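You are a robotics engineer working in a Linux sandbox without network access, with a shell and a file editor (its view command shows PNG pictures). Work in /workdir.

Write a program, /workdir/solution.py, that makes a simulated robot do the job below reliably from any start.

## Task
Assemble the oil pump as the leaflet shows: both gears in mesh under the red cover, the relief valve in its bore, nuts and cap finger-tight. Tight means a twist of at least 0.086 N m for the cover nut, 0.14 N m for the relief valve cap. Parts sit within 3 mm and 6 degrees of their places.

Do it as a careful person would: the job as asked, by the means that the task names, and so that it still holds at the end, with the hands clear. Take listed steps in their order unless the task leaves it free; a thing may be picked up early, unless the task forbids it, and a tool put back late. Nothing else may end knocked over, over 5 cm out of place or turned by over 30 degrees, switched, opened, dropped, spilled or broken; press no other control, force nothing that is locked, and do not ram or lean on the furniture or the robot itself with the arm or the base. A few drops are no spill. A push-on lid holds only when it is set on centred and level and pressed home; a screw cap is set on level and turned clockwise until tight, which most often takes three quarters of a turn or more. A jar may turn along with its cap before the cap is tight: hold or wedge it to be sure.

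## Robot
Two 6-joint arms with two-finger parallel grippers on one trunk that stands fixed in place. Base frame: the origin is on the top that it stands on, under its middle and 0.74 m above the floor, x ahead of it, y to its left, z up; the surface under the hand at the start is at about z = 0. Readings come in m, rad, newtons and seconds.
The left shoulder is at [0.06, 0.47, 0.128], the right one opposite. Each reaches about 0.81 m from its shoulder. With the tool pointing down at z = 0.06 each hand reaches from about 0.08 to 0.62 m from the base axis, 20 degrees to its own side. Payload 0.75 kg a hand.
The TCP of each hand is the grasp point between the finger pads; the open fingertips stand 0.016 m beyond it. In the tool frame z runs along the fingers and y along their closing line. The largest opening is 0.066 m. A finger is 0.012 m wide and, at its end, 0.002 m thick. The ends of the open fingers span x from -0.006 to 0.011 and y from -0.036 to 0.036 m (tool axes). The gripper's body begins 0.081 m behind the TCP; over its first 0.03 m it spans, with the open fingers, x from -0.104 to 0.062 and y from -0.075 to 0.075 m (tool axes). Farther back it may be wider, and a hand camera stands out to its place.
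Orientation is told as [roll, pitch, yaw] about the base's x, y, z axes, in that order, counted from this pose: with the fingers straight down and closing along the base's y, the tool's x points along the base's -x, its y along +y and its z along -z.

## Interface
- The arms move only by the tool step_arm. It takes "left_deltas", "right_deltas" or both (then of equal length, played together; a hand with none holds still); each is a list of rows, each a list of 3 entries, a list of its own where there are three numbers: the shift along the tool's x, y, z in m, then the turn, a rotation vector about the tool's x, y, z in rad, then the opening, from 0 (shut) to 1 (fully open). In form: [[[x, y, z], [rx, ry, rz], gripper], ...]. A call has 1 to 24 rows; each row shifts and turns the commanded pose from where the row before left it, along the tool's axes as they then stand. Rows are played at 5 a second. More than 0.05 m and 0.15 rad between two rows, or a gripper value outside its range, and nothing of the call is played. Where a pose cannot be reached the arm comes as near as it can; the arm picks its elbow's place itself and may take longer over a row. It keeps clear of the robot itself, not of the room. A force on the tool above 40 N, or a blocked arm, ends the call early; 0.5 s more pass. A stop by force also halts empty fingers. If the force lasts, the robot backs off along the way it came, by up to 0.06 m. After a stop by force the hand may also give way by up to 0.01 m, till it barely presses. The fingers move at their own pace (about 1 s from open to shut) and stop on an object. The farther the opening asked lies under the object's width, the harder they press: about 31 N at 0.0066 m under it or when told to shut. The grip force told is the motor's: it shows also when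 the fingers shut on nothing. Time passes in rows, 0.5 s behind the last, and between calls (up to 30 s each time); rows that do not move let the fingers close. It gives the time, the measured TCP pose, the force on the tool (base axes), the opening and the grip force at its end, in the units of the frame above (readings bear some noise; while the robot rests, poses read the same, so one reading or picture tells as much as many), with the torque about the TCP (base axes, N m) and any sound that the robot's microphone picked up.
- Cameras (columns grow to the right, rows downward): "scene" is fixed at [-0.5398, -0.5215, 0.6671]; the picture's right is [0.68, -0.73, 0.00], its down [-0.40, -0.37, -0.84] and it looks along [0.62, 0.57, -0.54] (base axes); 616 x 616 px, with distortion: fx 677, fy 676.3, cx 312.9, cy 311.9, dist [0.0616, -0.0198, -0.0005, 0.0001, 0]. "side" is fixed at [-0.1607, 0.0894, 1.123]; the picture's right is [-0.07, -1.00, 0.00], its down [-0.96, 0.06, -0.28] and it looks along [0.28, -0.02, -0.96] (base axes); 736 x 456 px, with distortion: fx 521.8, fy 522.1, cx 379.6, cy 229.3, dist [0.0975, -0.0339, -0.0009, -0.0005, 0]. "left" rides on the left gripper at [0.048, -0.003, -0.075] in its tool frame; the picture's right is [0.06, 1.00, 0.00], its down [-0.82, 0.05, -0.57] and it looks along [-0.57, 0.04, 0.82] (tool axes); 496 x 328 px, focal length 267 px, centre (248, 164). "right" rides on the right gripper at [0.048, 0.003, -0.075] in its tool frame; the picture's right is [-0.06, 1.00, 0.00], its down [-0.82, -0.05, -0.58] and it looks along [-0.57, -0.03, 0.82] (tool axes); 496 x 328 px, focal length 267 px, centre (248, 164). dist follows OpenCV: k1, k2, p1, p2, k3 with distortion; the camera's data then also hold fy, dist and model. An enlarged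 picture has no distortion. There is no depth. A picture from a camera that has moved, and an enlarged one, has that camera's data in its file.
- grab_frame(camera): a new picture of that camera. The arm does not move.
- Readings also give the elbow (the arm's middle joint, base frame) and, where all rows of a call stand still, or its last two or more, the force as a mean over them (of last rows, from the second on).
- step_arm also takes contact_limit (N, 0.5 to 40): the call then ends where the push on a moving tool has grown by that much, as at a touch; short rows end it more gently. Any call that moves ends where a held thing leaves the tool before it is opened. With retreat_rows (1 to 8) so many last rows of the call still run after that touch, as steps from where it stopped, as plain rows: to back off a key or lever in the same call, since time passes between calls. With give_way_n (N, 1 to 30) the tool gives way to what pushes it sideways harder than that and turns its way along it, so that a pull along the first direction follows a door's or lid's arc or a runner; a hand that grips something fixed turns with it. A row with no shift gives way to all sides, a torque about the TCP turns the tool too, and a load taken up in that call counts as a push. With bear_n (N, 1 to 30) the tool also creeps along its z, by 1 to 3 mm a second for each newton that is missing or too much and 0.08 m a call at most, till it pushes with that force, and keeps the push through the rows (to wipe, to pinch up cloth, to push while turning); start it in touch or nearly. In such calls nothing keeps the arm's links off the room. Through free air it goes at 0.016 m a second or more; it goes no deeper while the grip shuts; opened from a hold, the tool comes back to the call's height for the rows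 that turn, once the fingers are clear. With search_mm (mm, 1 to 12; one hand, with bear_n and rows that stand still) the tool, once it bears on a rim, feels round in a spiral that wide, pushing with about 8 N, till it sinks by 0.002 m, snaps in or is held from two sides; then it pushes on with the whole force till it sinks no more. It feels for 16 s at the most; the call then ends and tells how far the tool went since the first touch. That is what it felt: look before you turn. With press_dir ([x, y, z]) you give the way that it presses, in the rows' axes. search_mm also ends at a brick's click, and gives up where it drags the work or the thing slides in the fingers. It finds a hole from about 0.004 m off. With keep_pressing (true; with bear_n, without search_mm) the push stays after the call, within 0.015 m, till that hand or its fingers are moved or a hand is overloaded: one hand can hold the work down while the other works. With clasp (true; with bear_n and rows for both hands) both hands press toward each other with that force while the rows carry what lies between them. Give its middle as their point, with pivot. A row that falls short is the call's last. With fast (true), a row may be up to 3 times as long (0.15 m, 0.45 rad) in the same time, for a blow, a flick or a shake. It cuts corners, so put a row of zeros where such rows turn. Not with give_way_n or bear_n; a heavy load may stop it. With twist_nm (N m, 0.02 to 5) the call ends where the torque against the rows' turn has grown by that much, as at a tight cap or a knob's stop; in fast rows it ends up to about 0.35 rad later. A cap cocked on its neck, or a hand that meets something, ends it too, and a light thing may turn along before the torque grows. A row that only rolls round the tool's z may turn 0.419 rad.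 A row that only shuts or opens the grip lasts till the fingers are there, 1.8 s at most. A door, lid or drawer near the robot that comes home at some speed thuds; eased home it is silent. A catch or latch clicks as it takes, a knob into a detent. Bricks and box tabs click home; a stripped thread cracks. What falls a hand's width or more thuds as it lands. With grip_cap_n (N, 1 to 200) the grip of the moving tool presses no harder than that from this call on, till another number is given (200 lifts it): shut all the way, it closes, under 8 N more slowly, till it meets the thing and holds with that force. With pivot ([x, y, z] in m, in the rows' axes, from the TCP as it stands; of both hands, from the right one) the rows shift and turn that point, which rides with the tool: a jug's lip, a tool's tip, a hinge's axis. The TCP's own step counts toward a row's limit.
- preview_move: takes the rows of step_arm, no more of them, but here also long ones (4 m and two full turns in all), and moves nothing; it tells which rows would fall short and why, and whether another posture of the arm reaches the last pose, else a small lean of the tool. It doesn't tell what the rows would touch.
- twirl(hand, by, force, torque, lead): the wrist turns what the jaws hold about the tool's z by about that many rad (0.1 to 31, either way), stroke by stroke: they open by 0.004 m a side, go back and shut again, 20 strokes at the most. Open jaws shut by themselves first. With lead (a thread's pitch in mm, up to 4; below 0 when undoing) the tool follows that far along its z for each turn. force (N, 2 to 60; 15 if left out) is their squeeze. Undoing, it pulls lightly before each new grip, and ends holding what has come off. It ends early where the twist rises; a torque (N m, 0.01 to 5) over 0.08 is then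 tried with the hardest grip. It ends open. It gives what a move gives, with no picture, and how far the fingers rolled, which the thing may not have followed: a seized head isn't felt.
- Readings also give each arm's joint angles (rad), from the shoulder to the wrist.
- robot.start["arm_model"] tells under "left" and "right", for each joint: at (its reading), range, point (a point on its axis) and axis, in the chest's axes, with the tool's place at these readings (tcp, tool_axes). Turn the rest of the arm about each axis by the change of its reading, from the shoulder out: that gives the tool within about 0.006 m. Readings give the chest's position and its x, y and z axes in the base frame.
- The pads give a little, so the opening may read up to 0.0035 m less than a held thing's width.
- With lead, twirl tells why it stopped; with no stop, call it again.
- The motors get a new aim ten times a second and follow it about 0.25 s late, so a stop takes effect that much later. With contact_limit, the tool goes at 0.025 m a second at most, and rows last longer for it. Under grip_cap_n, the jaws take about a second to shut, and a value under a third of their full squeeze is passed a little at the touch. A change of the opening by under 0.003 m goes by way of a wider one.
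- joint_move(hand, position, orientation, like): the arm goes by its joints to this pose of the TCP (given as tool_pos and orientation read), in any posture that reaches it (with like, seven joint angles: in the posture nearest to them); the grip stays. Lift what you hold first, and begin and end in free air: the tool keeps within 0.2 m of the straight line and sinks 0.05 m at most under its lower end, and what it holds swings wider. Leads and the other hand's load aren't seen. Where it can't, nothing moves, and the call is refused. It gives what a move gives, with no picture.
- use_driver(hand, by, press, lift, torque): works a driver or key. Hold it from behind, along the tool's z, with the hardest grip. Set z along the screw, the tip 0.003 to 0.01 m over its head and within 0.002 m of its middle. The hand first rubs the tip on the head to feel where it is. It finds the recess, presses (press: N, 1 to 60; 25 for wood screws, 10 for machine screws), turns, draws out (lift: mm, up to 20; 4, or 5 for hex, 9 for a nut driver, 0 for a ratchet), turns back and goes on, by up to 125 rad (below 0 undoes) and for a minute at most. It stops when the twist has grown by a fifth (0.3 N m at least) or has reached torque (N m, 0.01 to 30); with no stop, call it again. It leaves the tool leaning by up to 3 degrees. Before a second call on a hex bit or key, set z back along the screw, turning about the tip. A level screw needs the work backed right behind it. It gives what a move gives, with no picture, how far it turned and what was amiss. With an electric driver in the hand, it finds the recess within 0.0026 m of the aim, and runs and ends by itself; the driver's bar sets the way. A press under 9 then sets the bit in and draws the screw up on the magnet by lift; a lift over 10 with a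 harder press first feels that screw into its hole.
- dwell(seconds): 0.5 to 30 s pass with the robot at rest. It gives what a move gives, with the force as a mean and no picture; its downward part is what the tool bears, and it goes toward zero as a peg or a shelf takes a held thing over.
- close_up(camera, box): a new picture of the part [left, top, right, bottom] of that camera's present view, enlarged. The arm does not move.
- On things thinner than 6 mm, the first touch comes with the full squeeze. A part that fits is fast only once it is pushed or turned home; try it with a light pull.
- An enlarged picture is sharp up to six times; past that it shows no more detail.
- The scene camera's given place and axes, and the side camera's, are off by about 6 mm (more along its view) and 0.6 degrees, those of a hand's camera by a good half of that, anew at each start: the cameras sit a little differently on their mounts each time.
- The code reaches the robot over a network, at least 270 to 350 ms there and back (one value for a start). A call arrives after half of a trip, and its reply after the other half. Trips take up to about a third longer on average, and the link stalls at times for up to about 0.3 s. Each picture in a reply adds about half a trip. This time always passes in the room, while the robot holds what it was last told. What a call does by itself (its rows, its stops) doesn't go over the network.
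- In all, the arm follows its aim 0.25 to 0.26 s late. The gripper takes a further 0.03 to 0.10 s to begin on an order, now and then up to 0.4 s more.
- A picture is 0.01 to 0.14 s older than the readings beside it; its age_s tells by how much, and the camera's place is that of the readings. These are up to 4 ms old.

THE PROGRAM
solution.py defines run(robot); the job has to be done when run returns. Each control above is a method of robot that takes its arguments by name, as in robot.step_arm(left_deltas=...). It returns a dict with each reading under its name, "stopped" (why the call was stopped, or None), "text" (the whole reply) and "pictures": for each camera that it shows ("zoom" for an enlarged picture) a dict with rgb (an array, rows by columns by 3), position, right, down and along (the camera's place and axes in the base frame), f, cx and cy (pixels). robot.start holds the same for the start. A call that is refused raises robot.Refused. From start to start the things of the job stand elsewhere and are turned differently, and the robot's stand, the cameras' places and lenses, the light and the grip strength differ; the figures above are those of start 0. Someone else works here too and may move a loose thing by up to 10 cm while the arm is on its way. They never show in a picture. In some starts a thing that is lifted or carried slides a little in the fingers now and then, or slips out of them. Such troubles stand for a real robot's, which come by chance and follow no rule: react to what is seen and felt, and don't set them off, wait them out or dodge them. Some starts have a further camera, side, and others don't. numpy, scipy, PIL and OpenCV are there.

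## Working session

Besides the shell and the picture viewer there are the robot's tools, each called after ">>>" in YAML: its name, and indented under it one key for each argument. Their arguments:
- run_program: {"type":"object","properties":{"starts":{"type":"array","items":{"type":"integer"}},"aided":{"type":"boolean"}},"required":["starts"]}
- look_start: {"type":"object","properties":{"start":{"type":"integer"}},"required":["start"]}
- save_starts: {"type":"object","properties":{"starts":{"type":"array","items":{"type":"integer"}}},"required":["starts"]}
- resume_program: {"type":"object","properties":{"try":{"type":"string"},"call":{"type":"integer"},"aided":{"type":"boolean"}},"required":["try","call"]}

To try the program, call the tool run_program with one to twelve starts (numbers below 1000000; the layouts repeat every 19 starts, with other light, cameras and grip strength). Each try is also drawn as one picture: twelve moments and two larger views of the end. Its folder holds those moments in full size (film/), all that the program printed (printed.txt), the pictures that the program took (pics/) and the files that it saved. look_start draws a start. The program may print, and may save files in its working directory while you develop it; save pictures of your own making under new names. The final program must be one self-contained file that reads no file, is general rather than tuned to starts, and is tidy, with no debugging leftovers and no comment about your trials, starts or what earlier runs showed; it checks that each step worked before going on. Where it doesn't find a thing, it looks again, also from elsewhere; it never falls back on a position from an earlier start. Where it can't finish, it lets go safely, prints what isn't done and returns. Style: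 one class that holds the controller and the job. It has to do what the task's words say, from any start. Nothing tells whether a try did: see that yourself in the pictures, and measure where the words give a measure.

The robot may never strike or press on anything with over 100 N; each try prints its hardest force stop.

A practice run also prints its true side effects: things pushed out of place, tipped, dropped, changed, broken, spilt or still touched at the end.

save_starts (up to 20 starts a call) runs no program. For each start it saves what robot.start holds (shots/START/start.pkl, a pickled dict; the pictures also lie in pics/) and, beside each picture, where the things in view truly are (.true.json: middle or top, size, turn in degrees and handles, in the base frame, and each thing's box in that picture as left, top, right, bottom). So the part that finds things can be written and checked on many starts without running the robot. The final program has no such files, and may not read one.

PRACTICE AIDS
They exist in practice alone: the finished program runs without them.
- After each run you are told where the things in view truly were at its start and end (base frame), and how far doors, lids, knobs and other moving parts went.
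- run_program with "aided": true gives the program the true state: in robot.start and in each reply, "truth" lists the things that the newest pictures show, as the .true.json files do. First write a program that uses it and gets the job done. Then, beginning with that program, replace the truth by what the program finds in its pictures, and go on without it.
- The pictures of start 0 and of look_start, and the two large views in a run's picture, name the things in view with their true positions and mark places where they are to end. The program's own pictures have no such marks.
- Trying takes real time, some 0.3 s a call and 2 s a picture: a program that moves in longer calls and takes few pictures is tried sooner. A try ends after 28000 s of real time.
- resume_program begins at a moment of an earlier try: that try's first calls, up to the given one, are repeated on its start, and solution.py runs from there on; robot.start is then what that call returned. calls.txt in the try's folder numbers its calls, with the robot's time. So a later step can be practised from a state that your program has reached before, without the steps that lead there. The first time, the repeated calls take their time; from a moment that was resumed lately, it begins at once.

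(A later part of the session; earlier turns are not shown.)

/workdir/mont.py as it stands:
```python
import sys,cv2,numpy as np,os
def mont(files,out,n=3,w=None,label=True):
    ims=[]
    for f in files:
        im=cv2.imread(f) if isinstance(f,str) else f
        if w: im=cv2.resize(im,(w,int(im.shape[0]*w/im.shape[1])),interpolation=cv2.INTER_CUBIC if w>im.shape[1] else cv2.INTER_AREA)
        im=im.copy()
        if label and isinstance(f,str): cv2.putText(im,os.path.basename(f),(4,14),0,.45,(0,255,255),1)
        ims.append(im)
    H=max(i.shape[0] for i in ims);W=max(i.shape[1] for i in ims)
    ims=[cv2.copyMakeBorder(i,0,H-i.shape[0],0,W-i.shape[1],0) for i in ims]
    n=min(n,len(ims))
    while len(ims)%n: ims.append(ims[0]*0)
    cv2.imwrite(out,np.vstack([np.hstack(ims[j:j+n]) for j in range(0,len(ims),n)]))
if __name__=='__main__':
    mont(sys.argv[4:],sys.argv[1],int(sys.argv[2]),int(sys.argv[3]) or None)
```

View /workdir/tmp/a.jpg

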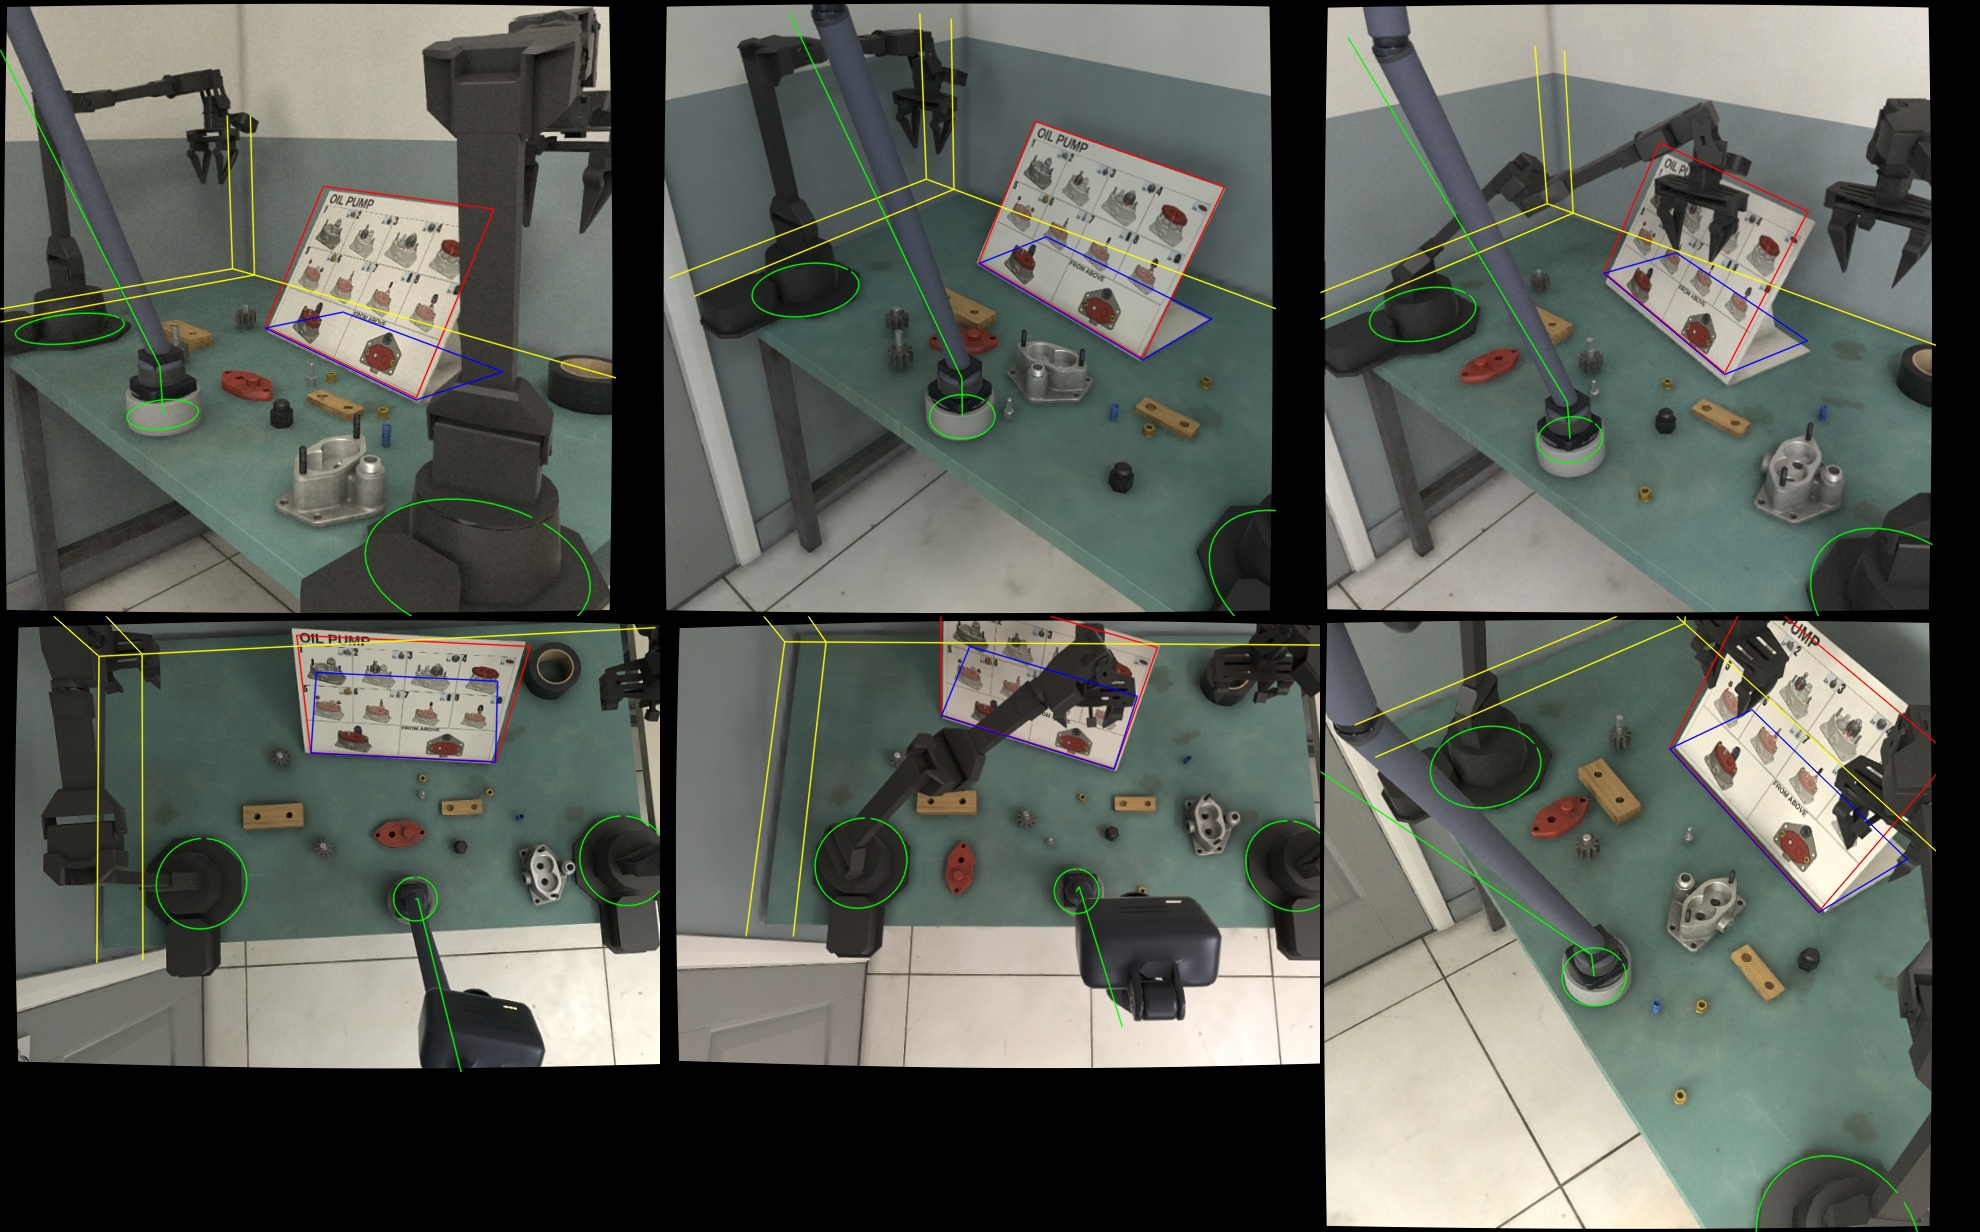

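```bash
cd /workdir; ls; cat src/a_geom.py; cat src/b_shapes.py
```

```text
dev.py
ed.py
exp1.py
exp2.py
layouts.txt
mont.py
pics
rect.py
runs
shots
solution.py
src
start0
t1.py
t2.py
t3.py
t4.py
t5.py
t6.py
tmp
"""Assemble the oil pump: gears, cover, nuts, relief plunger, spring and cap.

Lengths are in millimetres and angles in radians; a pose is a 4x4 matrix. The
readings of the arms are too coarse for these fits, so every grasp and every
insertion is steered by matching edge models of the parts to camera pictures.
"""
import itertools

import cv2
import numpy as np
from scipy.optimize import least_squares
from scipy.spatial import ConvexHull
from scipy.spatial.transform import Rotation

DEG = np.pi / 180
EX, EY, EZ = np.eye(3)


# ------------------------------------------------------------------ geometry

def rot(vector):
    """Rotation matrix of a rotation vector."""
    return cv2.Rodrigues(np.asarray(vector, float))[0]


def rotvec(matrix):
    return Rotation.from_matrix(matrix[:3, :3]).as_rotvec()


def pose(position=(0, 0, 0), rotation=None):
    T = np.eye(4)
    T[:3, 3] = position
    if rotation is not None:
        T[:3, :3] = rotation
    return T


def upright(x, y, z=0.0, yaw=0.0):
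    return pose((x, y, z), rot(EZ * yaw))


def inv(T):
    return pose(-T[:3, :3].T @ T[:3, 3], T[:3, :3].T)


def apply(T, points):
    return np.asarray(points, float) @ T[:3, :3].T + T[:3, 3]


def unit(v):
    return v / np.maximum(np.linalg.norm(v, axis=-1, keepdims=True), 1e-9)


def nudged(T, step):
    """T shifted by step[:3] and turned about its own origin by step[3:]."""
    return pose(T[:3, 3] + step[:3], rot(step[3:]) @ T[:3, :3])


def between(A, B):
    """The step that nudges pose A into pose B."""
    return np.r_[B[:3, 3] - A[:3, 3], rotvec(B[:3, :3] @ A[:3, :3].T)]


def raised(T, height):
    return pose(EZ * height) @ T


def yaw_of(T):
    return np.arctan2(T[1, 0], T[0, 0])


def tilt_of(T):
    return np.arccos(np.clip(T[2, 2], -1, 1))


def wrap(angle, period=2 * np.pi):
    return (angle + period / 2) % period - period / 2


def apart(A, B):
    """Horizontal distance between the origins of two poses."""
    return np.linalg.norm(A[:2, 3] - B[:2, 3])


# -------------------------------------------------------------------- shapes

def ring(radius, x=0.0, y=0.0, corners=48):
    a = np.arange(corners) * 2 * np.pi / corners
    return np.c_[x + radius * np.cos(a), y + radius * np.sin(a)]


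def hexagon(across_flats):
    return ring(across_flats / np.sqrt(3), corners=6)


def hull(*outlines):
    points = np.vstack(outlines)
    return points[ConvexHull(points).vertices]


class Shape:
    """A part as its edges, for matching, and as a height map, for what it hides.

    An edge sample is a point, a tangent and a radius. With a radius it stands for
    the outline of a round rod about that point, which depends on the viewpoint.
    """
    CELL = 0.25

    def __init__(self, colour, reach, period, spacing):
        self.colour = colour
        self.reach = reach        # radius of a cylinder about z that holds the part
        self.period = period      # turn about z after which it looks the same; 0 if round
        self.spacing = spacing
        self.edges = np.zeros((0, 7))
        cells = int(2 * (reach + 1) / self.CELL)
        self.low = np.full((cells, cells), np.inf, np.float32)
        self.high = np.full((cells, cells), -np.inf, np.float32)
        self.height = 0.0

    def line(self, start, end, radius=0.0):
        self.path(np.array([start, end], float), radius)

    def path(self, corners, radius=0.0, keep=None):
        steps = np.diff(corners, axis=0)
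        run = np.r_[0, np.cumsum(np.linalg.norm(steps, axis=1))]
        count = max(2, round(run[-1] / self.spacing))
        at = (np.arange(count) + 0.5) * run[-1] / count
        leg = np.searchsorted(run, at) - 1
        tangents = unit(steps[leg])
        points = corners[leg] + tangents * (at - run[leg])[:, None]
        rows = np.c_[points, tangents, np.full(count, radius)]
        self.edges = np.vstack([self.edges, rows if keep is None else rows[keep(points)]])

    def loop(self, outline, z, radius=0.0, keep=None):
        closed = np.vstack([outline, outline[:1]])
        self.path(np.c_[closed, np.full(len(closed), z)], radius, keep)

    def uprights(self, corners, z0, z1):
        for x, y in corners:
            self.line((x, y, z0), (x, y, z1))

    def rod(self, radius, z0, z1, x=0.0, y=0.0):
        for side in (radius, -radius):
            self.line((x, y, z0), (x, y, z1), side)

    def cells(self, outline):
        mask = np.zeros(self.low.shape, np.uint8)
        corners = (outline[:, ::-1] + self.reach + 1) / self.CELL - 0.5
        return cv2.fillPoly(mask, [np.round(corners * 16).astype(np.int32)], 1, shift=4)

    def fill(self, outline, z0, z1):
        """Add material, a little undersize so that it does not hide its own edges."""
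        mask = cv2.erode(self.cells(outline), np.ones((3, 3), np.uint8)) > 0
        self.low[mask] = np.minimum(self.low[mask], z0 + 0.2)
        self.high[mask] = np.maximum(self.high[mask], z1 - 0.2)
        self.height = max(self.height, z1)

    def bore(self, outline, floor):
        mask = cv2.dilate(self.cells(outline), np.ones((3, 3), np.uint8)) > 0
        self.high[mask] = np.minimum(self.high[mask], floor - 0.2)

    def contains(self, points):
        index = ((points[..., :2] + self.reach + 1) / self.CELL).astype(np.int32)
        np.clip(index, 0, len(self.low) - 1, out=index)
        cell = index[..., 0] * len(self.low) + index[..., 1]
        return (points[..., 2] > self.low.take(cell)) & (points[..., 2] < self.high.take(cell))

    def hides(self, points, eye):
        """Which points, given in the part's frame, it hides from the eye."""
        ray = unit(eye - points) + 1e-9
        box = np.array([[-self.reach, -self.reach, 0], [self.reach, self.reach, self.height]])
        cuts = (box[:, None] - points) / ray
        near = np.maximum(cuts.min(0).max(1), 0.5)
        far = np.minimum(cuts.max(0).min(1), np.linalg.norm(eye - points, axis=1))
        hidden = far > near
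        share = np.linspace(0, 1, 56) ** 1.6
        along = near[hidden, None] + (far - near)[hidden, None] * share
        probes = points[hidden, None] + ray[hidden, None] * along[..., None]
        hidden[hidden] = self.contains(probes).any(1)
        return hidden


POCKET_X, STUD_X, TOWER_Y = 17.5, 49.0, 50.0
DECK_Z, POCKET_Z, STUD_Z, SHOULDER_Z, TOWER_Z = 48.0, 26.0, 77.0, 47.3, 58.0
TEETH_Z0, TEETH_Z1, COVER_Z = 14.1, 35.6, 14.0
HOUSING = hull(*[ring(r, s * x) for r, x in ((28.25, POCKET_X), (9, STUD_X)) for s in (1, -1)])


def body_shape():
    s = Shape('grey', 70, 2 * np.pi, 1.6)
    feet = [(x, y) for x in (54.2, -54.2) for y in (22.2, -22.2)]
    flange = [hull(ring(17 - less, 0, TOWER_Y), *[ring(10 - less, *f) for f in feet])
              for less in (1, 2.5)]
    s.fill(flange[0], 0, 7)
    s.loop(flange[1], 4.5, 2.7)
    s.fill(HOUSING, 0, DECK_Z)
    s.loop(HOUSING, DECK_Z)
    s.fill(np.array([[-13, -40], [13, -40], [11, TOWER_Y], [-11, TOWER_Y]]), 0, 36)
    for foot in feet:
        s.bore(ring(4.2, *foot), 0)
        s.loop(ring(4.4, *foot), 7.4)
    for side in (1, -1):
        def own_half(points):
            return points[:, 0] * side > 0
        x = side * POCKET_X
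        for radius, z, floor in ((22.3, DECK_Z, DECK_Z - 1.5), (21.5, DECK_Z - 1.5, POCKET_Z),
                                 (7.9, POCKET_Z, POCKET_Z - 2), (7.0, POCKET_Z - 2.3, 8)):
            s.bore(ring(radius, x), floor)
            s.loop(ring(radius, x), z, keep=own_half)
        x = side * STUD_X
        s.fill(ring(3.9, x), 0, STUD_Z - 1)
        s.fill(ring(3.2, x), 0, STUD_Z)
        s.rod(3.9, DECK_Z, STUD_Z - 2, x)
        s.loop(ring(3.9, x), DECK_Z)
        s.loop(ring(3.2, x), STUD_Z)
        s.rod(9.8, 12, DECK_Z - 3, x)
    s.rod(15.1, 12, SHOULDER_Z - 3, 0, TOWER_Y)
    s.rod(11, SHOULDER_Z + 1, TOWER_Z - 2, 0, TOWER_Y)
    for radius, z in ((14.6, SHOULDER_Z), (11, TOWER_Z - 2), (9.8, TOWER_Z)):
        s.fill(ring(radius, 0, TOWER_Y), 0, z)
        s.loop(ring(radius, 0, TOWER_Y), z)
    s.bore(ring(7.3, 0, TOWER_Y), 30)
    s.loop(ring(7.3, 0, TOWER_Y), TOWER_Z)
    return s


def gear_shape(drive):
    s = Shape('grey', 21, np.pi if drive else np.pi / 5, 1.0)
    tooth = np.array([[13.1, -1.8], [16.5, -2.3], [18.5, -1.8], [20.6, -0.6]])
    tooth = np.vstack([tooth, tooth[::-1] * (1, -1)])
    teeth = np.stack([tooth @ rot(EZ * k * np.pi / 5)[:2, :2].T for k in range(10)])
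    s.fill(teeth.reshape(-1, 2), TEETH_Z0, TEETH_Z1)
    for z in (TEETH_Z0, TEETH_Z1):
        s.loop(teeth.reshape(-1, 2), z)
    for x, y in ring(20, corners=10):
        s.rod(0.5, TEETH_Z0, TEETH_Z1, x, y)
    s.spacing = 0.5
    s.fill(ring(6.5), 1, 49)
    s.rod(6.5, 1, TEETH_Z0)
    s.rod(6.5, TEETH_Z1, 49)
    for z in (1, TEETH_Z1, 49):
        s.loop(ring(6.5), z)
    if drive:
        s.fill(hexagon(11), 0, 70)
        s.loop(hexagon(10.9), 69.5)
        s.uprights(hexagon(11), 51, 69)
    else:
        s.fill(ring(5.5), 0, 50)
        s.loop(ring(5.5), 50)
    return s


def cover_shape():
    s = Shape('red', 59, 2 * np.pi, 1.4)
    s.fill(HOUSING, 0, COVER_Z)
    s.loop(HOUSING, 0)
    s.loop(HOUSING, COVER_Z)
    s.spacing = 0.8
    for radius, x in ((4.7, STUD_X), (4.7, -STUD_X), (7, -POCKET_X)):
        s.bore(ring(radius, x), 0)
        s.loop(ring(radius, x), COVER_Z)
    for x in (STUD_X, -STUD_X):
        s.rod(9, 0, COVER_Z, x)
    s.rod(11, COVER_Z, 24, POCKET_X)
    for radius, z in ((11, COVER_Z), (11, 24), (9, 26)):
        s.fill(ring(radius, POCKET_X), 0, z)
        s.loop(ring(radius, POCKET_X), z)
    return s


def nut_shape():
    s = Shape('brass', 10, np.pi / 3, 0.5)
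    s.fill(ring(9.5), 0, 2)
    s.fill(hexagon(14), 0, 11)
    s.bore(ring(4.5), 0)
    s.loop(ring(9.4), 0.4)
    s.loop(ring(9.5), 1.7)
    s.loop(hexagon(13.9), 2.1)
    s.loop(hexagon(13.9), 10.85)
    s.loop(ring(4.5), 11)
    s.uprights(hexagon(14), 2, 11)
    return s


def plunger_shape():
    s = Shape('grey', 7.5, 0, 0.5)
    for radius, z in ((6.8, 1.2), (6.8, 13.6), (3.2, 14), (3.2, 34.7), (2.25, 36)):
        s.fill(ring(radius), 1, z)
        s.loop(ring(radius), z)
    s.rod(6.8, 1, 13.3)
    s.rod(3.2, 14, 35)
    return s


def spring_shape():
    s = Shape('blue', 6.5, 0, 0.4)
    s.fill(ring(5.6), 0.8, 27.2)
    s.bore(ring(4.8), 0)
    s.height = 28
    for side in (0.8, -0.8):
        s.loop(ring(5.2), 27.2, side)
    s.loop(ring(5.2), 0.8, 0.8)
    s.rod(5.9, 1, 27)
    return s


def cap_shape():
    s = Shape('black', 16, np.pi / 3, 0.7)
    s.fill(hexagon(27), 0, 22)
    s.loop(hexagon(27), 0)
    s.loop(hexagon(27), 22)
    s.uprights(hexagon(27), 0, 22)
    s.rod(11.7, 22, 31)
    for radius, z in ((11.7, 31), (8.5, 34)):
        s.fill(ring(radius), 0, z)
        s.loop(ring(radius), z)
    return s


SHAPES = {'body': body_shape(), 'drive': gear_shape(True), 'idler': gear_shape(False),
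          'cover': cover_shape(), 'nut': nut_shape(), 'plunger': plunger_shape(),
          'spring': spring_shape(), 'cap': cap_shape()}
```

```bash
cd /workdir; cat src/c_view.py; cat dev.py; cat exp2.py; cat layouts.txt | head -60
```

```text
# -------------------------------------------------------------------- vision

def camera_pose(picture):
    axes = np.c_[picture['right'], picture['down'], picture['along']]
    return pose(np.array(picture['position']) * 1000, rot(rotvec(axes)))


class View:
    """An undistorted picture, its camera's pose T, and what may hide things in it."""
    BINS = 12

    def __init__(self, picture, T, blockers=()):
        self.rgb = np.ascontiguousarray(picture['rgb'])
        self.f = picture['f']
        self.centre = np.array([picture['cx'], picture['cy']]) - 0.5
        self.size = np.array(self.rgb.shape[1::-1])
        self.T = T
        self.blockers = list(blockers)
        self.cache = {}

    def project(self, points):
        local = apply(inv(self.T), points)
        return local[..., :2] / np.maximum(local[..., 2:], 1) * self.f + self.centre

    def rays(self, pixels):
        flat = (np.asarray(pixels, float) - self.centre) / self.f
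        return unit(np.concatenate([flat, np.ones_like(flat[..., :1])], -1)) @ self.T[:3, :3].T

    def on_plane(self, pixels, z):
        rays = self.rays(pixels)
        return self.T[:3, 3] + rays * (z - self.T[2, 3]) / np.minimum(rays[..., 2:], -1e-3)

    def scale(self, point):
        """Pixels per millimetre at a point."""
        return self.f / max((point - self.T[:3, 3]) @ self.T[:3, 2], 1)

    def gradients(self, shrink=1.0):
        """Colour gradients along the columns and the rows, relative to the brightness nearby."""
        if shrink not in self.cache:
            image = self.rgb.astype(np.float32)
            if shrink > 1:
                image = cv2.resize(image, None, fx=1 / shrink, fy=1 / shrink,
                                   interpolation=cv2.INTER_AREA)
            image = cv2.GaussianBlur(image, (0, 0), 0.9 if shrink == 1 else 0.7)
            grey = image.mean(2)
            gain = 12.5 / (cv2.GaussianBlur(grey, (0, 0), 8)[..., None] + 30)
            image += image - grey[..., None]
            self.cache[shrink] = [cv2.Sobel(image, -1, *d) * gain for d in ((1, 0), (0, 1))]
        return self.cache[shrink]

    def edge_maps(self, shrink):
        """For each direction of an edge's normal, how well such an edge fits near each pixel."""
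        if ('maps', shrink) not in self.cache:
            gx, gy = self.gradients(shrink)
            xx, yy, xy = (gx * gx).mean(2), (gy * gy).mean(2), (gx * gy).mean(2)
            power, twice = np.hypot(xx - yy, 2 * xy), np.arctan2(2 * xy, xx - yy)
            maps = []
            for k in range(self.BINS):
                fit = power / (power + 3) * np.maximum(np.cos(twice - 2 * np.pi * k / self.BINS), 0) ** 3
                fit = cv2.GaussianBlur(fit.astype(np.float32), (0, 0), 0.8)
                maps.append(fit - 0.5 * cv2.blur(fit, (13, 13)))
            self.cache['maps', shrink] = maps
        return self.cache['maps', shrink]

    def open_to(self, points):
        """Which points lie in the picture and behind none of the blockers."""
        pixels = self.project(points)
        seen = ((pixels > 2) & (pixels < self.size - 3)).all(1)
        for blocker, T in self.blockers:
            back = inv(T)
            seen[seen] = ~blocker.hides(apply(back, points[seen]), apply(back, self.T[:3, 3]))
        return seen

    def outline(self, shape, T):
        """The visible edge samples of a shape at T: indices, points, pixels, normals."""
        eye = apply(inv(T), self.T[:3, 3])
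        points, tangents, radii = shape.edges[:, :3], shape.edges[:, 3:6], shape.edges[:, 6:]
        across = np.cross(tangents, unit(eye - points))
        points = points + radii * unit(across)
        seen = self.open_to(apply(T, points)) & (np.linalg.norm(across, axis=1) > 0.25)
        seen[seen] = ~shape.hides(points[seen], eye)
        placed = apply(T, points[seen])
        pixels = self.project(placed)
        along = unit(self.project(apply(T, points[seen] + 0.05 * tangents[seen])) - pixels)
        return np.flatnonzero(seen), placed, pixels, along[:, ::-1] * (1, -1)

    def edges_near(self, pixels, normals, span, keep=4):
        """Offsets along the normals, and strengths, of the best edges within span pixels."""
        shrink = float(max(1, int(span / 12)))
        steps = np.arange(-np.ceil(span / shrink) - 1, np.ceil(span / shrink) + 2)
        grid = ((pixels[:, None] + 0.5) / shrink - 0.5 + normals[:, None] * steps[:, None])
        gx, gy = (cv2.remap(g, grid.astype(np.float32), None, cv2.INTER_LINEAR)
                  for g in self.gradients(shrink))
        nx, ny = normals[:, 0, None, None], normals[:, 1, None, None]
        level = np.sqrt(((gx * nx + gy * ny) ** 2).mean(2))
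        skew = np.sqrt(((gx * ny - gy * nx) ** 2).mean(2))[:, 1:-1]
        before, here, after = level[:, :-2], level[:, 1:-1], level[:, 2:]
        strength = np.where((here > before) & (here >= after), np.maximum(here - 1.2 * skew - 0.3, 0), 0)
        offset = steps[1:-1] + 0.5 * (after - before) / np.maximum(2 * here - before - after, 1e-6)
        best = np.argsort(-strength, axis=1)[:, :keep]
        strength = np.take_along_axis(strength, best, 1)
        offset = np.where(strength > 0, np.take_along_axis(offset, best, 1), 0)
        return offset * shrink, strength / (strength + 2)

    def slopes(self, points, normals, origin):
        """Pixels that edge samples move along their normals per step of their pose."""
        local = apply(inv(self.T), points)
        by_point = np.c_[normals, -(normals * local[:, :2]).sum(1) / local[:, 2]]
        by_point = (by_point * self.f / local[:, 2:]) @ self.T[:3, :3].T
        return np.c_[by_point, np.cross(points - origin, by_point)]

    def slide(self, shape, T, span, grain):
        """Slide the outline by up to span mm over the picture: best score and pixel shift."""
        scale = self.scale(apply(T, EZ * shape.height / 2))
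        shrink = max(1.0, round(scale * grain * 2) / 2)
        _, _, pixels, normals = self.outline(shape, T)
        if len(pixels) < 20:
            return 0.0, np.zeros(2)
        some = slice(None, None, 1 + len(pixels) // 300)
        n = int(span * scale / shrink) + 1
        key = 'padded', shrink, n
        if key not in self.cache:
            self.cache[key] = [np.pad(m, n + 1) for m in self.edge_maps(shrink)]
        bins = np.round(np.arctan2(normals[some, 1], normals[some, 0]) / np.pi * self.BINS).astype(int)
        total = np.zeros((2 * n + 1, 2 * n + 1), np.float32)
        for (u, v), k in zip(((pixels[some] + 0.5) / shrink).astype(int) + 1, bins):
            total += self.cache[key][k % self.BINS][v:v + 2 * n + 1, u:u + 2 * n + 1]
        _, best, _, at = cv2.minMaxLoc(total)
        return best / len(bins), (np.array(at) - n) * shrink


class Match:
    """A fitted pose, the share of its visible edges that were found, and their number."""

    def __init__(self, T, share=0.0, count=0, information=None):
        self.T, self.share, self.count, self.information = T, share, count, information


def refine(shape, T, views, slack, spans=(2.5, 1.2, 0.6, 0.4), anchor=None):
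    """Draw a pose onto the pictures' edges; slack is its leeway about the anchor pose."""
    anchor = T if anchor is None else anchor
    stiffness = np.diag(1 / np.square(slack))
    for span in spans:
        found = []
        for view in views:
            _, points, pixels, normals = view.outline(shape, T)
            if len(points) >= 10:
                reach = max(span * view.scale(points.mean(0)), 2.5)
                offsets, strengths = view.edges_near(pixels, normals, reach)
                found.append((view.slopes(points, normals, T[:3, 3]) / reach, offsets / reach, strengths))
        if not found:
            return Match(T)
        slopes, offsets, strengths = (np.vstack(column) for column in zip(*found))
        pull, step = between(T, anchor), np.zeros(6)
        for width in (0.7, 0.5, 0.4, 0.3, 0.25, 0.25, 0.25):
            misfit = offsets - (slopes @ step)[:, None]
            weights = strengths * np.exp(-0.5 * (misfit / width) ** 2)
            weights /= (weights.sum(1, keepdims=True) + 0.15) * 8 * width ** 2
            information = slopes.T @ (slopes * weights.sum(1, keepdims=True))
            step = np.linalg.solve(information + stiffness,
                                   slopes.T @ (weights * offsets).sum(1) + stiffness @ pull)
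        T = nudged(T, step)
    hits = ((np.abs(misfit) < 0.5) & (strengths > 0.15)).any(1)
    return Match(T, hits.mean(), len(hits), information)


import glob,pickle,os,sys,json,time
src=''.join(open(f).read() for f in sorted(glob.glob('/workdir/src/[a-y]_*.py')))
open('/workdir/tmp/lib_all.py','w').write(src)
exec(compile(src,'/workdir/tmp/lib_all.py','exec'))
from mont import mont
np.set_printoptions(precision=2,suppress=True,linewidth=170)
NAMES={'oil pump body':'body','drive gear':'drive','idler gear':'idler','pump cover':'cover','cover nut':'nut','relief plunger':'plunger','relief spring':'spring','relief valve cap':'cap'}
def true_pose(t):
    k=NAMES[t['name']]; c=np.array(t['centre'])*1000
    T=upright(c[0],c[1],t['foot_top_z'][0]*1000,t['yaw']*DEG)
    if k=='body': T=T@pose((0,-13.5,0))
    return T
def draw(view,items,crop=None,out=500,gain=1.0):
    im=np.clip(view.rgb[:,:,::-1]*gain,0,255).astype('u1')
    px=[view.outline(s,T)[2] for s,T in items]
    l,t,r,b=0,0,im.shape[1],im.shape[0]
    if crop and len(px[0]):
        l,t=np.maximum(px[0].min(0)-crop,0).astype(int); r,b=np.minimum(px[0].max(0)+crop,view.size).astype(int)
    k=out/max(r-l,b-t)
    im=cv2.resize(im[t:b,l:r],None,fx=k,fy=k,interpolation=cv2.INTER_CUBIC)
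    for p,c in zip(px,[(0,255,0),(255,0,255),(0,255,255),(255,255,0),(0,128,255)]*9):
        for u,v in (p+0.5-(l,t))*k-0.5: cv2.circle(im,(int(round(u*16)),int(round(v*16))),10,c,-1,cv2.LINE_AA,4)
    return im
def last(start=None):
    return sorted(glob.glob('/workdir/runs/*'+(f'_start{start}' if start is not None else '')))[-1]
def undist(p):
    if 'dist' not in p: return p
    K=np.array([[p['f'],0,p['cx']-.5],[0,p['fy'],p['cy']-.5],[0,0,1]]); K2=K.copy(); K2[1,1]=p['f']
    q=dict(p); q['rgb']=cv2.undistort(p['rgb'],K,p['dist'],None,K2); return q
import pickle
R0=np.diag([-1.,1,-1]); J=[0,1,3,4,5,6]
def rpose(r,h): return pose(np.array(r[h+'_tool_pos'])*1000, Rotation.from_euler('xyz',r[h+'_orientation']).as_matrix()@R0)
class A:
    def __init__(s,robot,h):
        m=robot.start['arm_model'][h]; chest=np.array([0,0,.128]); s.h=h; s.robot=robot
        s.at=np.array(m['at'])[J]; s.p=(np.array(m['point'])[J]+chest)*1000; s.a=unit(np.array(m['axis'])[J])
        s.T=pose((np.array(m['tcp'])+chest)*1000,rot(rotvec(np.array(m['tool_axes']).T))); s.qc=s.at.copy(); s.log=[]
    def fk(s,q):
        T=np.eye(4)
        for p,a,d in zip(s.p,s.a,q-s.at):
            R=rot(a*d); T=T@pose(p-R@p,R)
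        return T@s.T
    def ik(s,T): return least_squares(lambda q:between(s.fk(q),T)*[1,1,1,300,300,300],s.qc).x
    def read(s,r,tag):
        qr=np.array(r[s.h+'_joint angles'])[J]; T=rpose(r,s.h)
        s.q=least_squares(lambda q:np.r_[between(s.fk(q),T)/[.12,.12,.12,.0007,.0007,.0007],(q-qr)/.0006],qr).x
        s.log.append((tag,r['time_s'],s.qc.copy(),s.q.copy(),r[s.h+'_ft_force'],r[s.h+'_torque'],r['stopped']))
    def play(s,qs,tag,**kw):
        rows=[]
        for q in qs:
            D=inv(s.fk(s.qc))@s.fk(q); s.qc=np.array(q); rows.append([list(D[:3,3]/1000),list(rotvec(D)),1])
        r=s.robot.step_arm(**{s.h+'_deltas':rows},**kw); s.read(r,tag); return r
    def go(s,T,tag,n=20,**kw):
        q=s.ik(T); return s.play(np.linspace(s.qc,q,n+1)[1:],tag,**kw)
def run(robot):
    out={}
    for h,sy in(('right',-1),('left',1)):
        a=A(robot,h)
        T=pose((200,sy*30,150),rot(EZ*-sy*1.2)@R0)
        a.go(T,'go')
        for i in range(3): a.play([a.qc],'wait')
        for rep in range(2):
          for sg in(1,-1):
            for i in range(14 if rep==0 else 3): a.play([a.qc+sg*np.array([1.5,3,2,3,2,3])*(1e-3 if rep==0 else 1e-2)],'step%d'%rep)
            a.play([a.qc],'wait')
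        a.read(robot.dwell(seconds=3),'dwell')
        a.play([a.qc],'wait')
        T=a.fk(a.qc)
        r=robot.joint_move(hand=h,position=list(T[:3,3]/1000),orientation=list(Rotation.from_matrix(T[:3,:3]@R0).as_euler('xyz'))); a.read(r,'jm')
        a.play([a.qc],'wait')
        for sg in(1,-1):
            for i in range(3): a.play([a.qc+sg*np.array([1.5,3,2,3,2,3])*1e-2],'step2')
        a.go(pose((350,sy*330,60),R0),'go')
        r=a.go(pose((350,sy*330,0),R0),'touch',contact_limit=5); print(r['stopped'])
        a.play([a.qc],'wait')
        a.go(pose((350,sy*330,100),R0),'go')
        a.go(pose((350,sy*450,220),R0),'go')
        out[h]=a.log
    pickle.dump(out,open('hy.pkl','wb'))
== 0 ['scene', 'right', 'left', 'side'] [0.3957, 0.4705, 0.2042] [0.2967, -0.3978, 0.3194] [0.0001, 0.0001, 0.1279] [0.06, 0.47, 0.0] [0.06, -0.47, 0.0]
    scene [-0.5398 -0.5215  0.6671] [ 0.6157  0.5707 -0.5434] 677.0 (616, 616, 3)
    side [-0.1607  0.0894  1.123 ] [ 0.282  -0.0188 -0.9592] 521.8 (456, 736, 3)
    267.1 (328, 496, 3)
     cover nut [0.16, -0.221, 0.006] [0.019, 0.019, 0.011] 169.0 0
     cover nut [0.317, -0.23, 0.006] [0.019, 0.019, 0.011] -13.0 0
     drive gear [0.022, 0.153, 0.035] [0.041, 0.04, 0.07] -53.0 0
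     duct tape [0.5, -0.45, 0.024] [0.115, 0.115, 0.048] -78.0 0
     idler gear [0.085, 0.231, 0.025] [0.041, 0.04, 0.05] 46.0 0
     leaflet [0.423, 0.072, 0.133] [0.42, 0.193, 0.265] -98.0 0
     oil pump body [0.149, -0.045, 0.039] [0.128, 0.107, 0.077] 102.0 0
     pump cover [0.136, 0.121, 0.013] [0.116, 0.056, 0.026] -46.0 0
     relief plunger [0.048, -0.053, 0.018] [0.014, 0.014, 0.036] 72.0 0
     relief spring [0.148, -0.169, 0.014] [0.012, 0.012, 0.028] 110.0 0
     relief valve cap [0.047, -0.245, 0.017] [0.031, 0.027, 0.034] 1.0 0
== 1 ['scene', 'right', 'left', 'side'] [0.3973, 0.4699, 0.283] [0.3196, -0.3753, 0.2883] [-0.0001, -0.0001, 0.128] [0.06, 0.47, 0.0] [0.06, -0.47, 0.0]
    scene [-0.3953 -0.7623  0.3898] [ 0.6342  0.7206 -0.2802] 658.1 (616, 616, 3)
    side [-0.0074  0.0795  1.1513] [ 0.1127 -0.0061 -0.9936] 519.7 (456, 736, 3)
    267.1 (328, 496, 3)
     cover nut [0.231, -0.192, 0.006] [0.019, 0.019, 0.011] 90.0 0
     cover nut [0.27, -0.044, 0.006] [0.019, 0.019, 0.011] -165.0 0
     drive gear [0.123, 0.179, 0.035] [0.041, 0.04, 0.07] 133.0 0
     duct tape [0.5, -0.35, 0.024] [0.115, 0.115, 0.048] -78.0 0
     idler gear [0.328, 0.267, 0.025] [0.041, 0.04, 0.05] 109.0 0
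     leaflet [0.416, -0.002, 0.133] [0.42, 0.193, 0.265] -96.0 0
     oil pump body [0.045, -0.3, 0.039] [0.128, 0.107, 0.077] -169.0 0
     pump cover [0.147, 0.014, 0.013] [0.116, 0.056, 0.026] -90.0 0
     relief plunger [0.233, -0.04, 0.018] [0.014, 0.014, 0.036] 51.0 0
     relief spring [0.171, -0.253, 0.014] [0.012, 0.012, 0.028] 118.0 0
     relief valve cap [0.111, -0.117, 0.017] [0.031, 0.027, 0.034] -32.0 0
== 2 ['scene', 'right', 'left', 'side'] [0.2897, 0.0134, 0.2228] [0.3421, -0.2408, 0.2708] [0.0, -0.0002, 0.128] [0.06, 0.47, 0.0] [0.06, -0.47, 0.0]
    scene [-0.549  -0.8472  0.9262] [ 0.5265  0.6014 -0.6009] 823.1 (616, 616, 3)
    side [-0.2079 -0.1703  1.0352] [ 0.2984  0.0657 -0.9522] 601.2 (456, 736, 3)
    267.1 (328, 496, 3)
     cover nut [0.05, -0.102, 0.006] [0.019, 0.019, 0.011] 62.0 0
     cover nut [0.067, -0.255, 0.006] [0.019, 0.019, 0.011] -72.0 0
     drive gear [0.118, -0.195, 0.035] [0.041, 0.04, 0.07] -60.0 0
     duct tape [0.5, -0.45, 0.024] [0.115, 0.115, 0.048] -78.0 0
     idler gear [0.182, 0.279, 0.025] [0.041, 0.04, 0.05] -37.0 0
     leaflet [0.44, -0.085, 0.133] [0.42, 0.193, 0.265] -92.0 0
     oil pump body [0.203, -0.011, 0.039] [0.128, 0.107, 0.077] 114.0 0
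     pump cover [0.092, 0.167, 0.013] [0.116, 0.056, 0.026] -32.0 0
     relief plunger [0.318, -0.403, 0.018] [0.014, 0.014, 0.036] -127.0 0
     relief spring [0.215, -0.137, 0.014] [0.012, 0.012, 0.028] 153.0 0
     relief valve cap [0.274, -0.123, 0.017] [0.031, 0.027, 0.034] -3.0 0
== 3 ['scene', 'right', 'left', 'side'] [0.3509, 0.0504, 0.2234] [0.3327, -0.2541, 0.2666] [-0.0, 0.0, 0.1281] [0.06, 0.47, 0.0] [0.06, -0.47, 0.0]
    scene [0.0754 0.5767 0.93  ] [ 0.0282 -0.55   -0.8347] 561.0 (616, 616, 3)
    side [-0.1514 -0.112   1.0728] [ 0.2351  0.1015 -0.9667] 443.1 (456, 736, 3)
    267.1 (328, 496, 3)
     cover nut [0.119, -0.362, 0.006] [0.019, 0.019, 0.011] 52.0 0
     cover nut [0.39, -0.204, 0.006] [0.019, 0.019, 0.011] 2.0 0
     drive gear [0.085, -0.016, 0.035] [0.041, 0.04, 0.07] 67.0 0
     duct tape [0.5, -0.35, 0.024] [0.115, 0.115, 0.048] -78.0 0
     idler gear [0.236, 0.399, 0.025] [0.041, 0.04, 0.05] 71.0 0
     leaflet [0.447, 0.059, 0.133] [0.42, 0.193, 0.265] -80.0 0
     oil pump body [0.094, -0.198, 0.039] [0.128, 0.107, 0.077] 147.0 0
     pump cover [0.129, 0.204, 0.013] [0.116, 0.056, 0.026] 170.0 0
     relief plunger [0.272, -0.032, 0.018] [0.014, 0.014, 0.036] 49.0 0
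     relief spring [0.143, -0.085, 0.014] [0.012, 0.012, 0.028] -3.0 0
     relief valve cap [0.235, 0.025, 0.017] [0.031, 0.027, 0.034] -41.0 0
```

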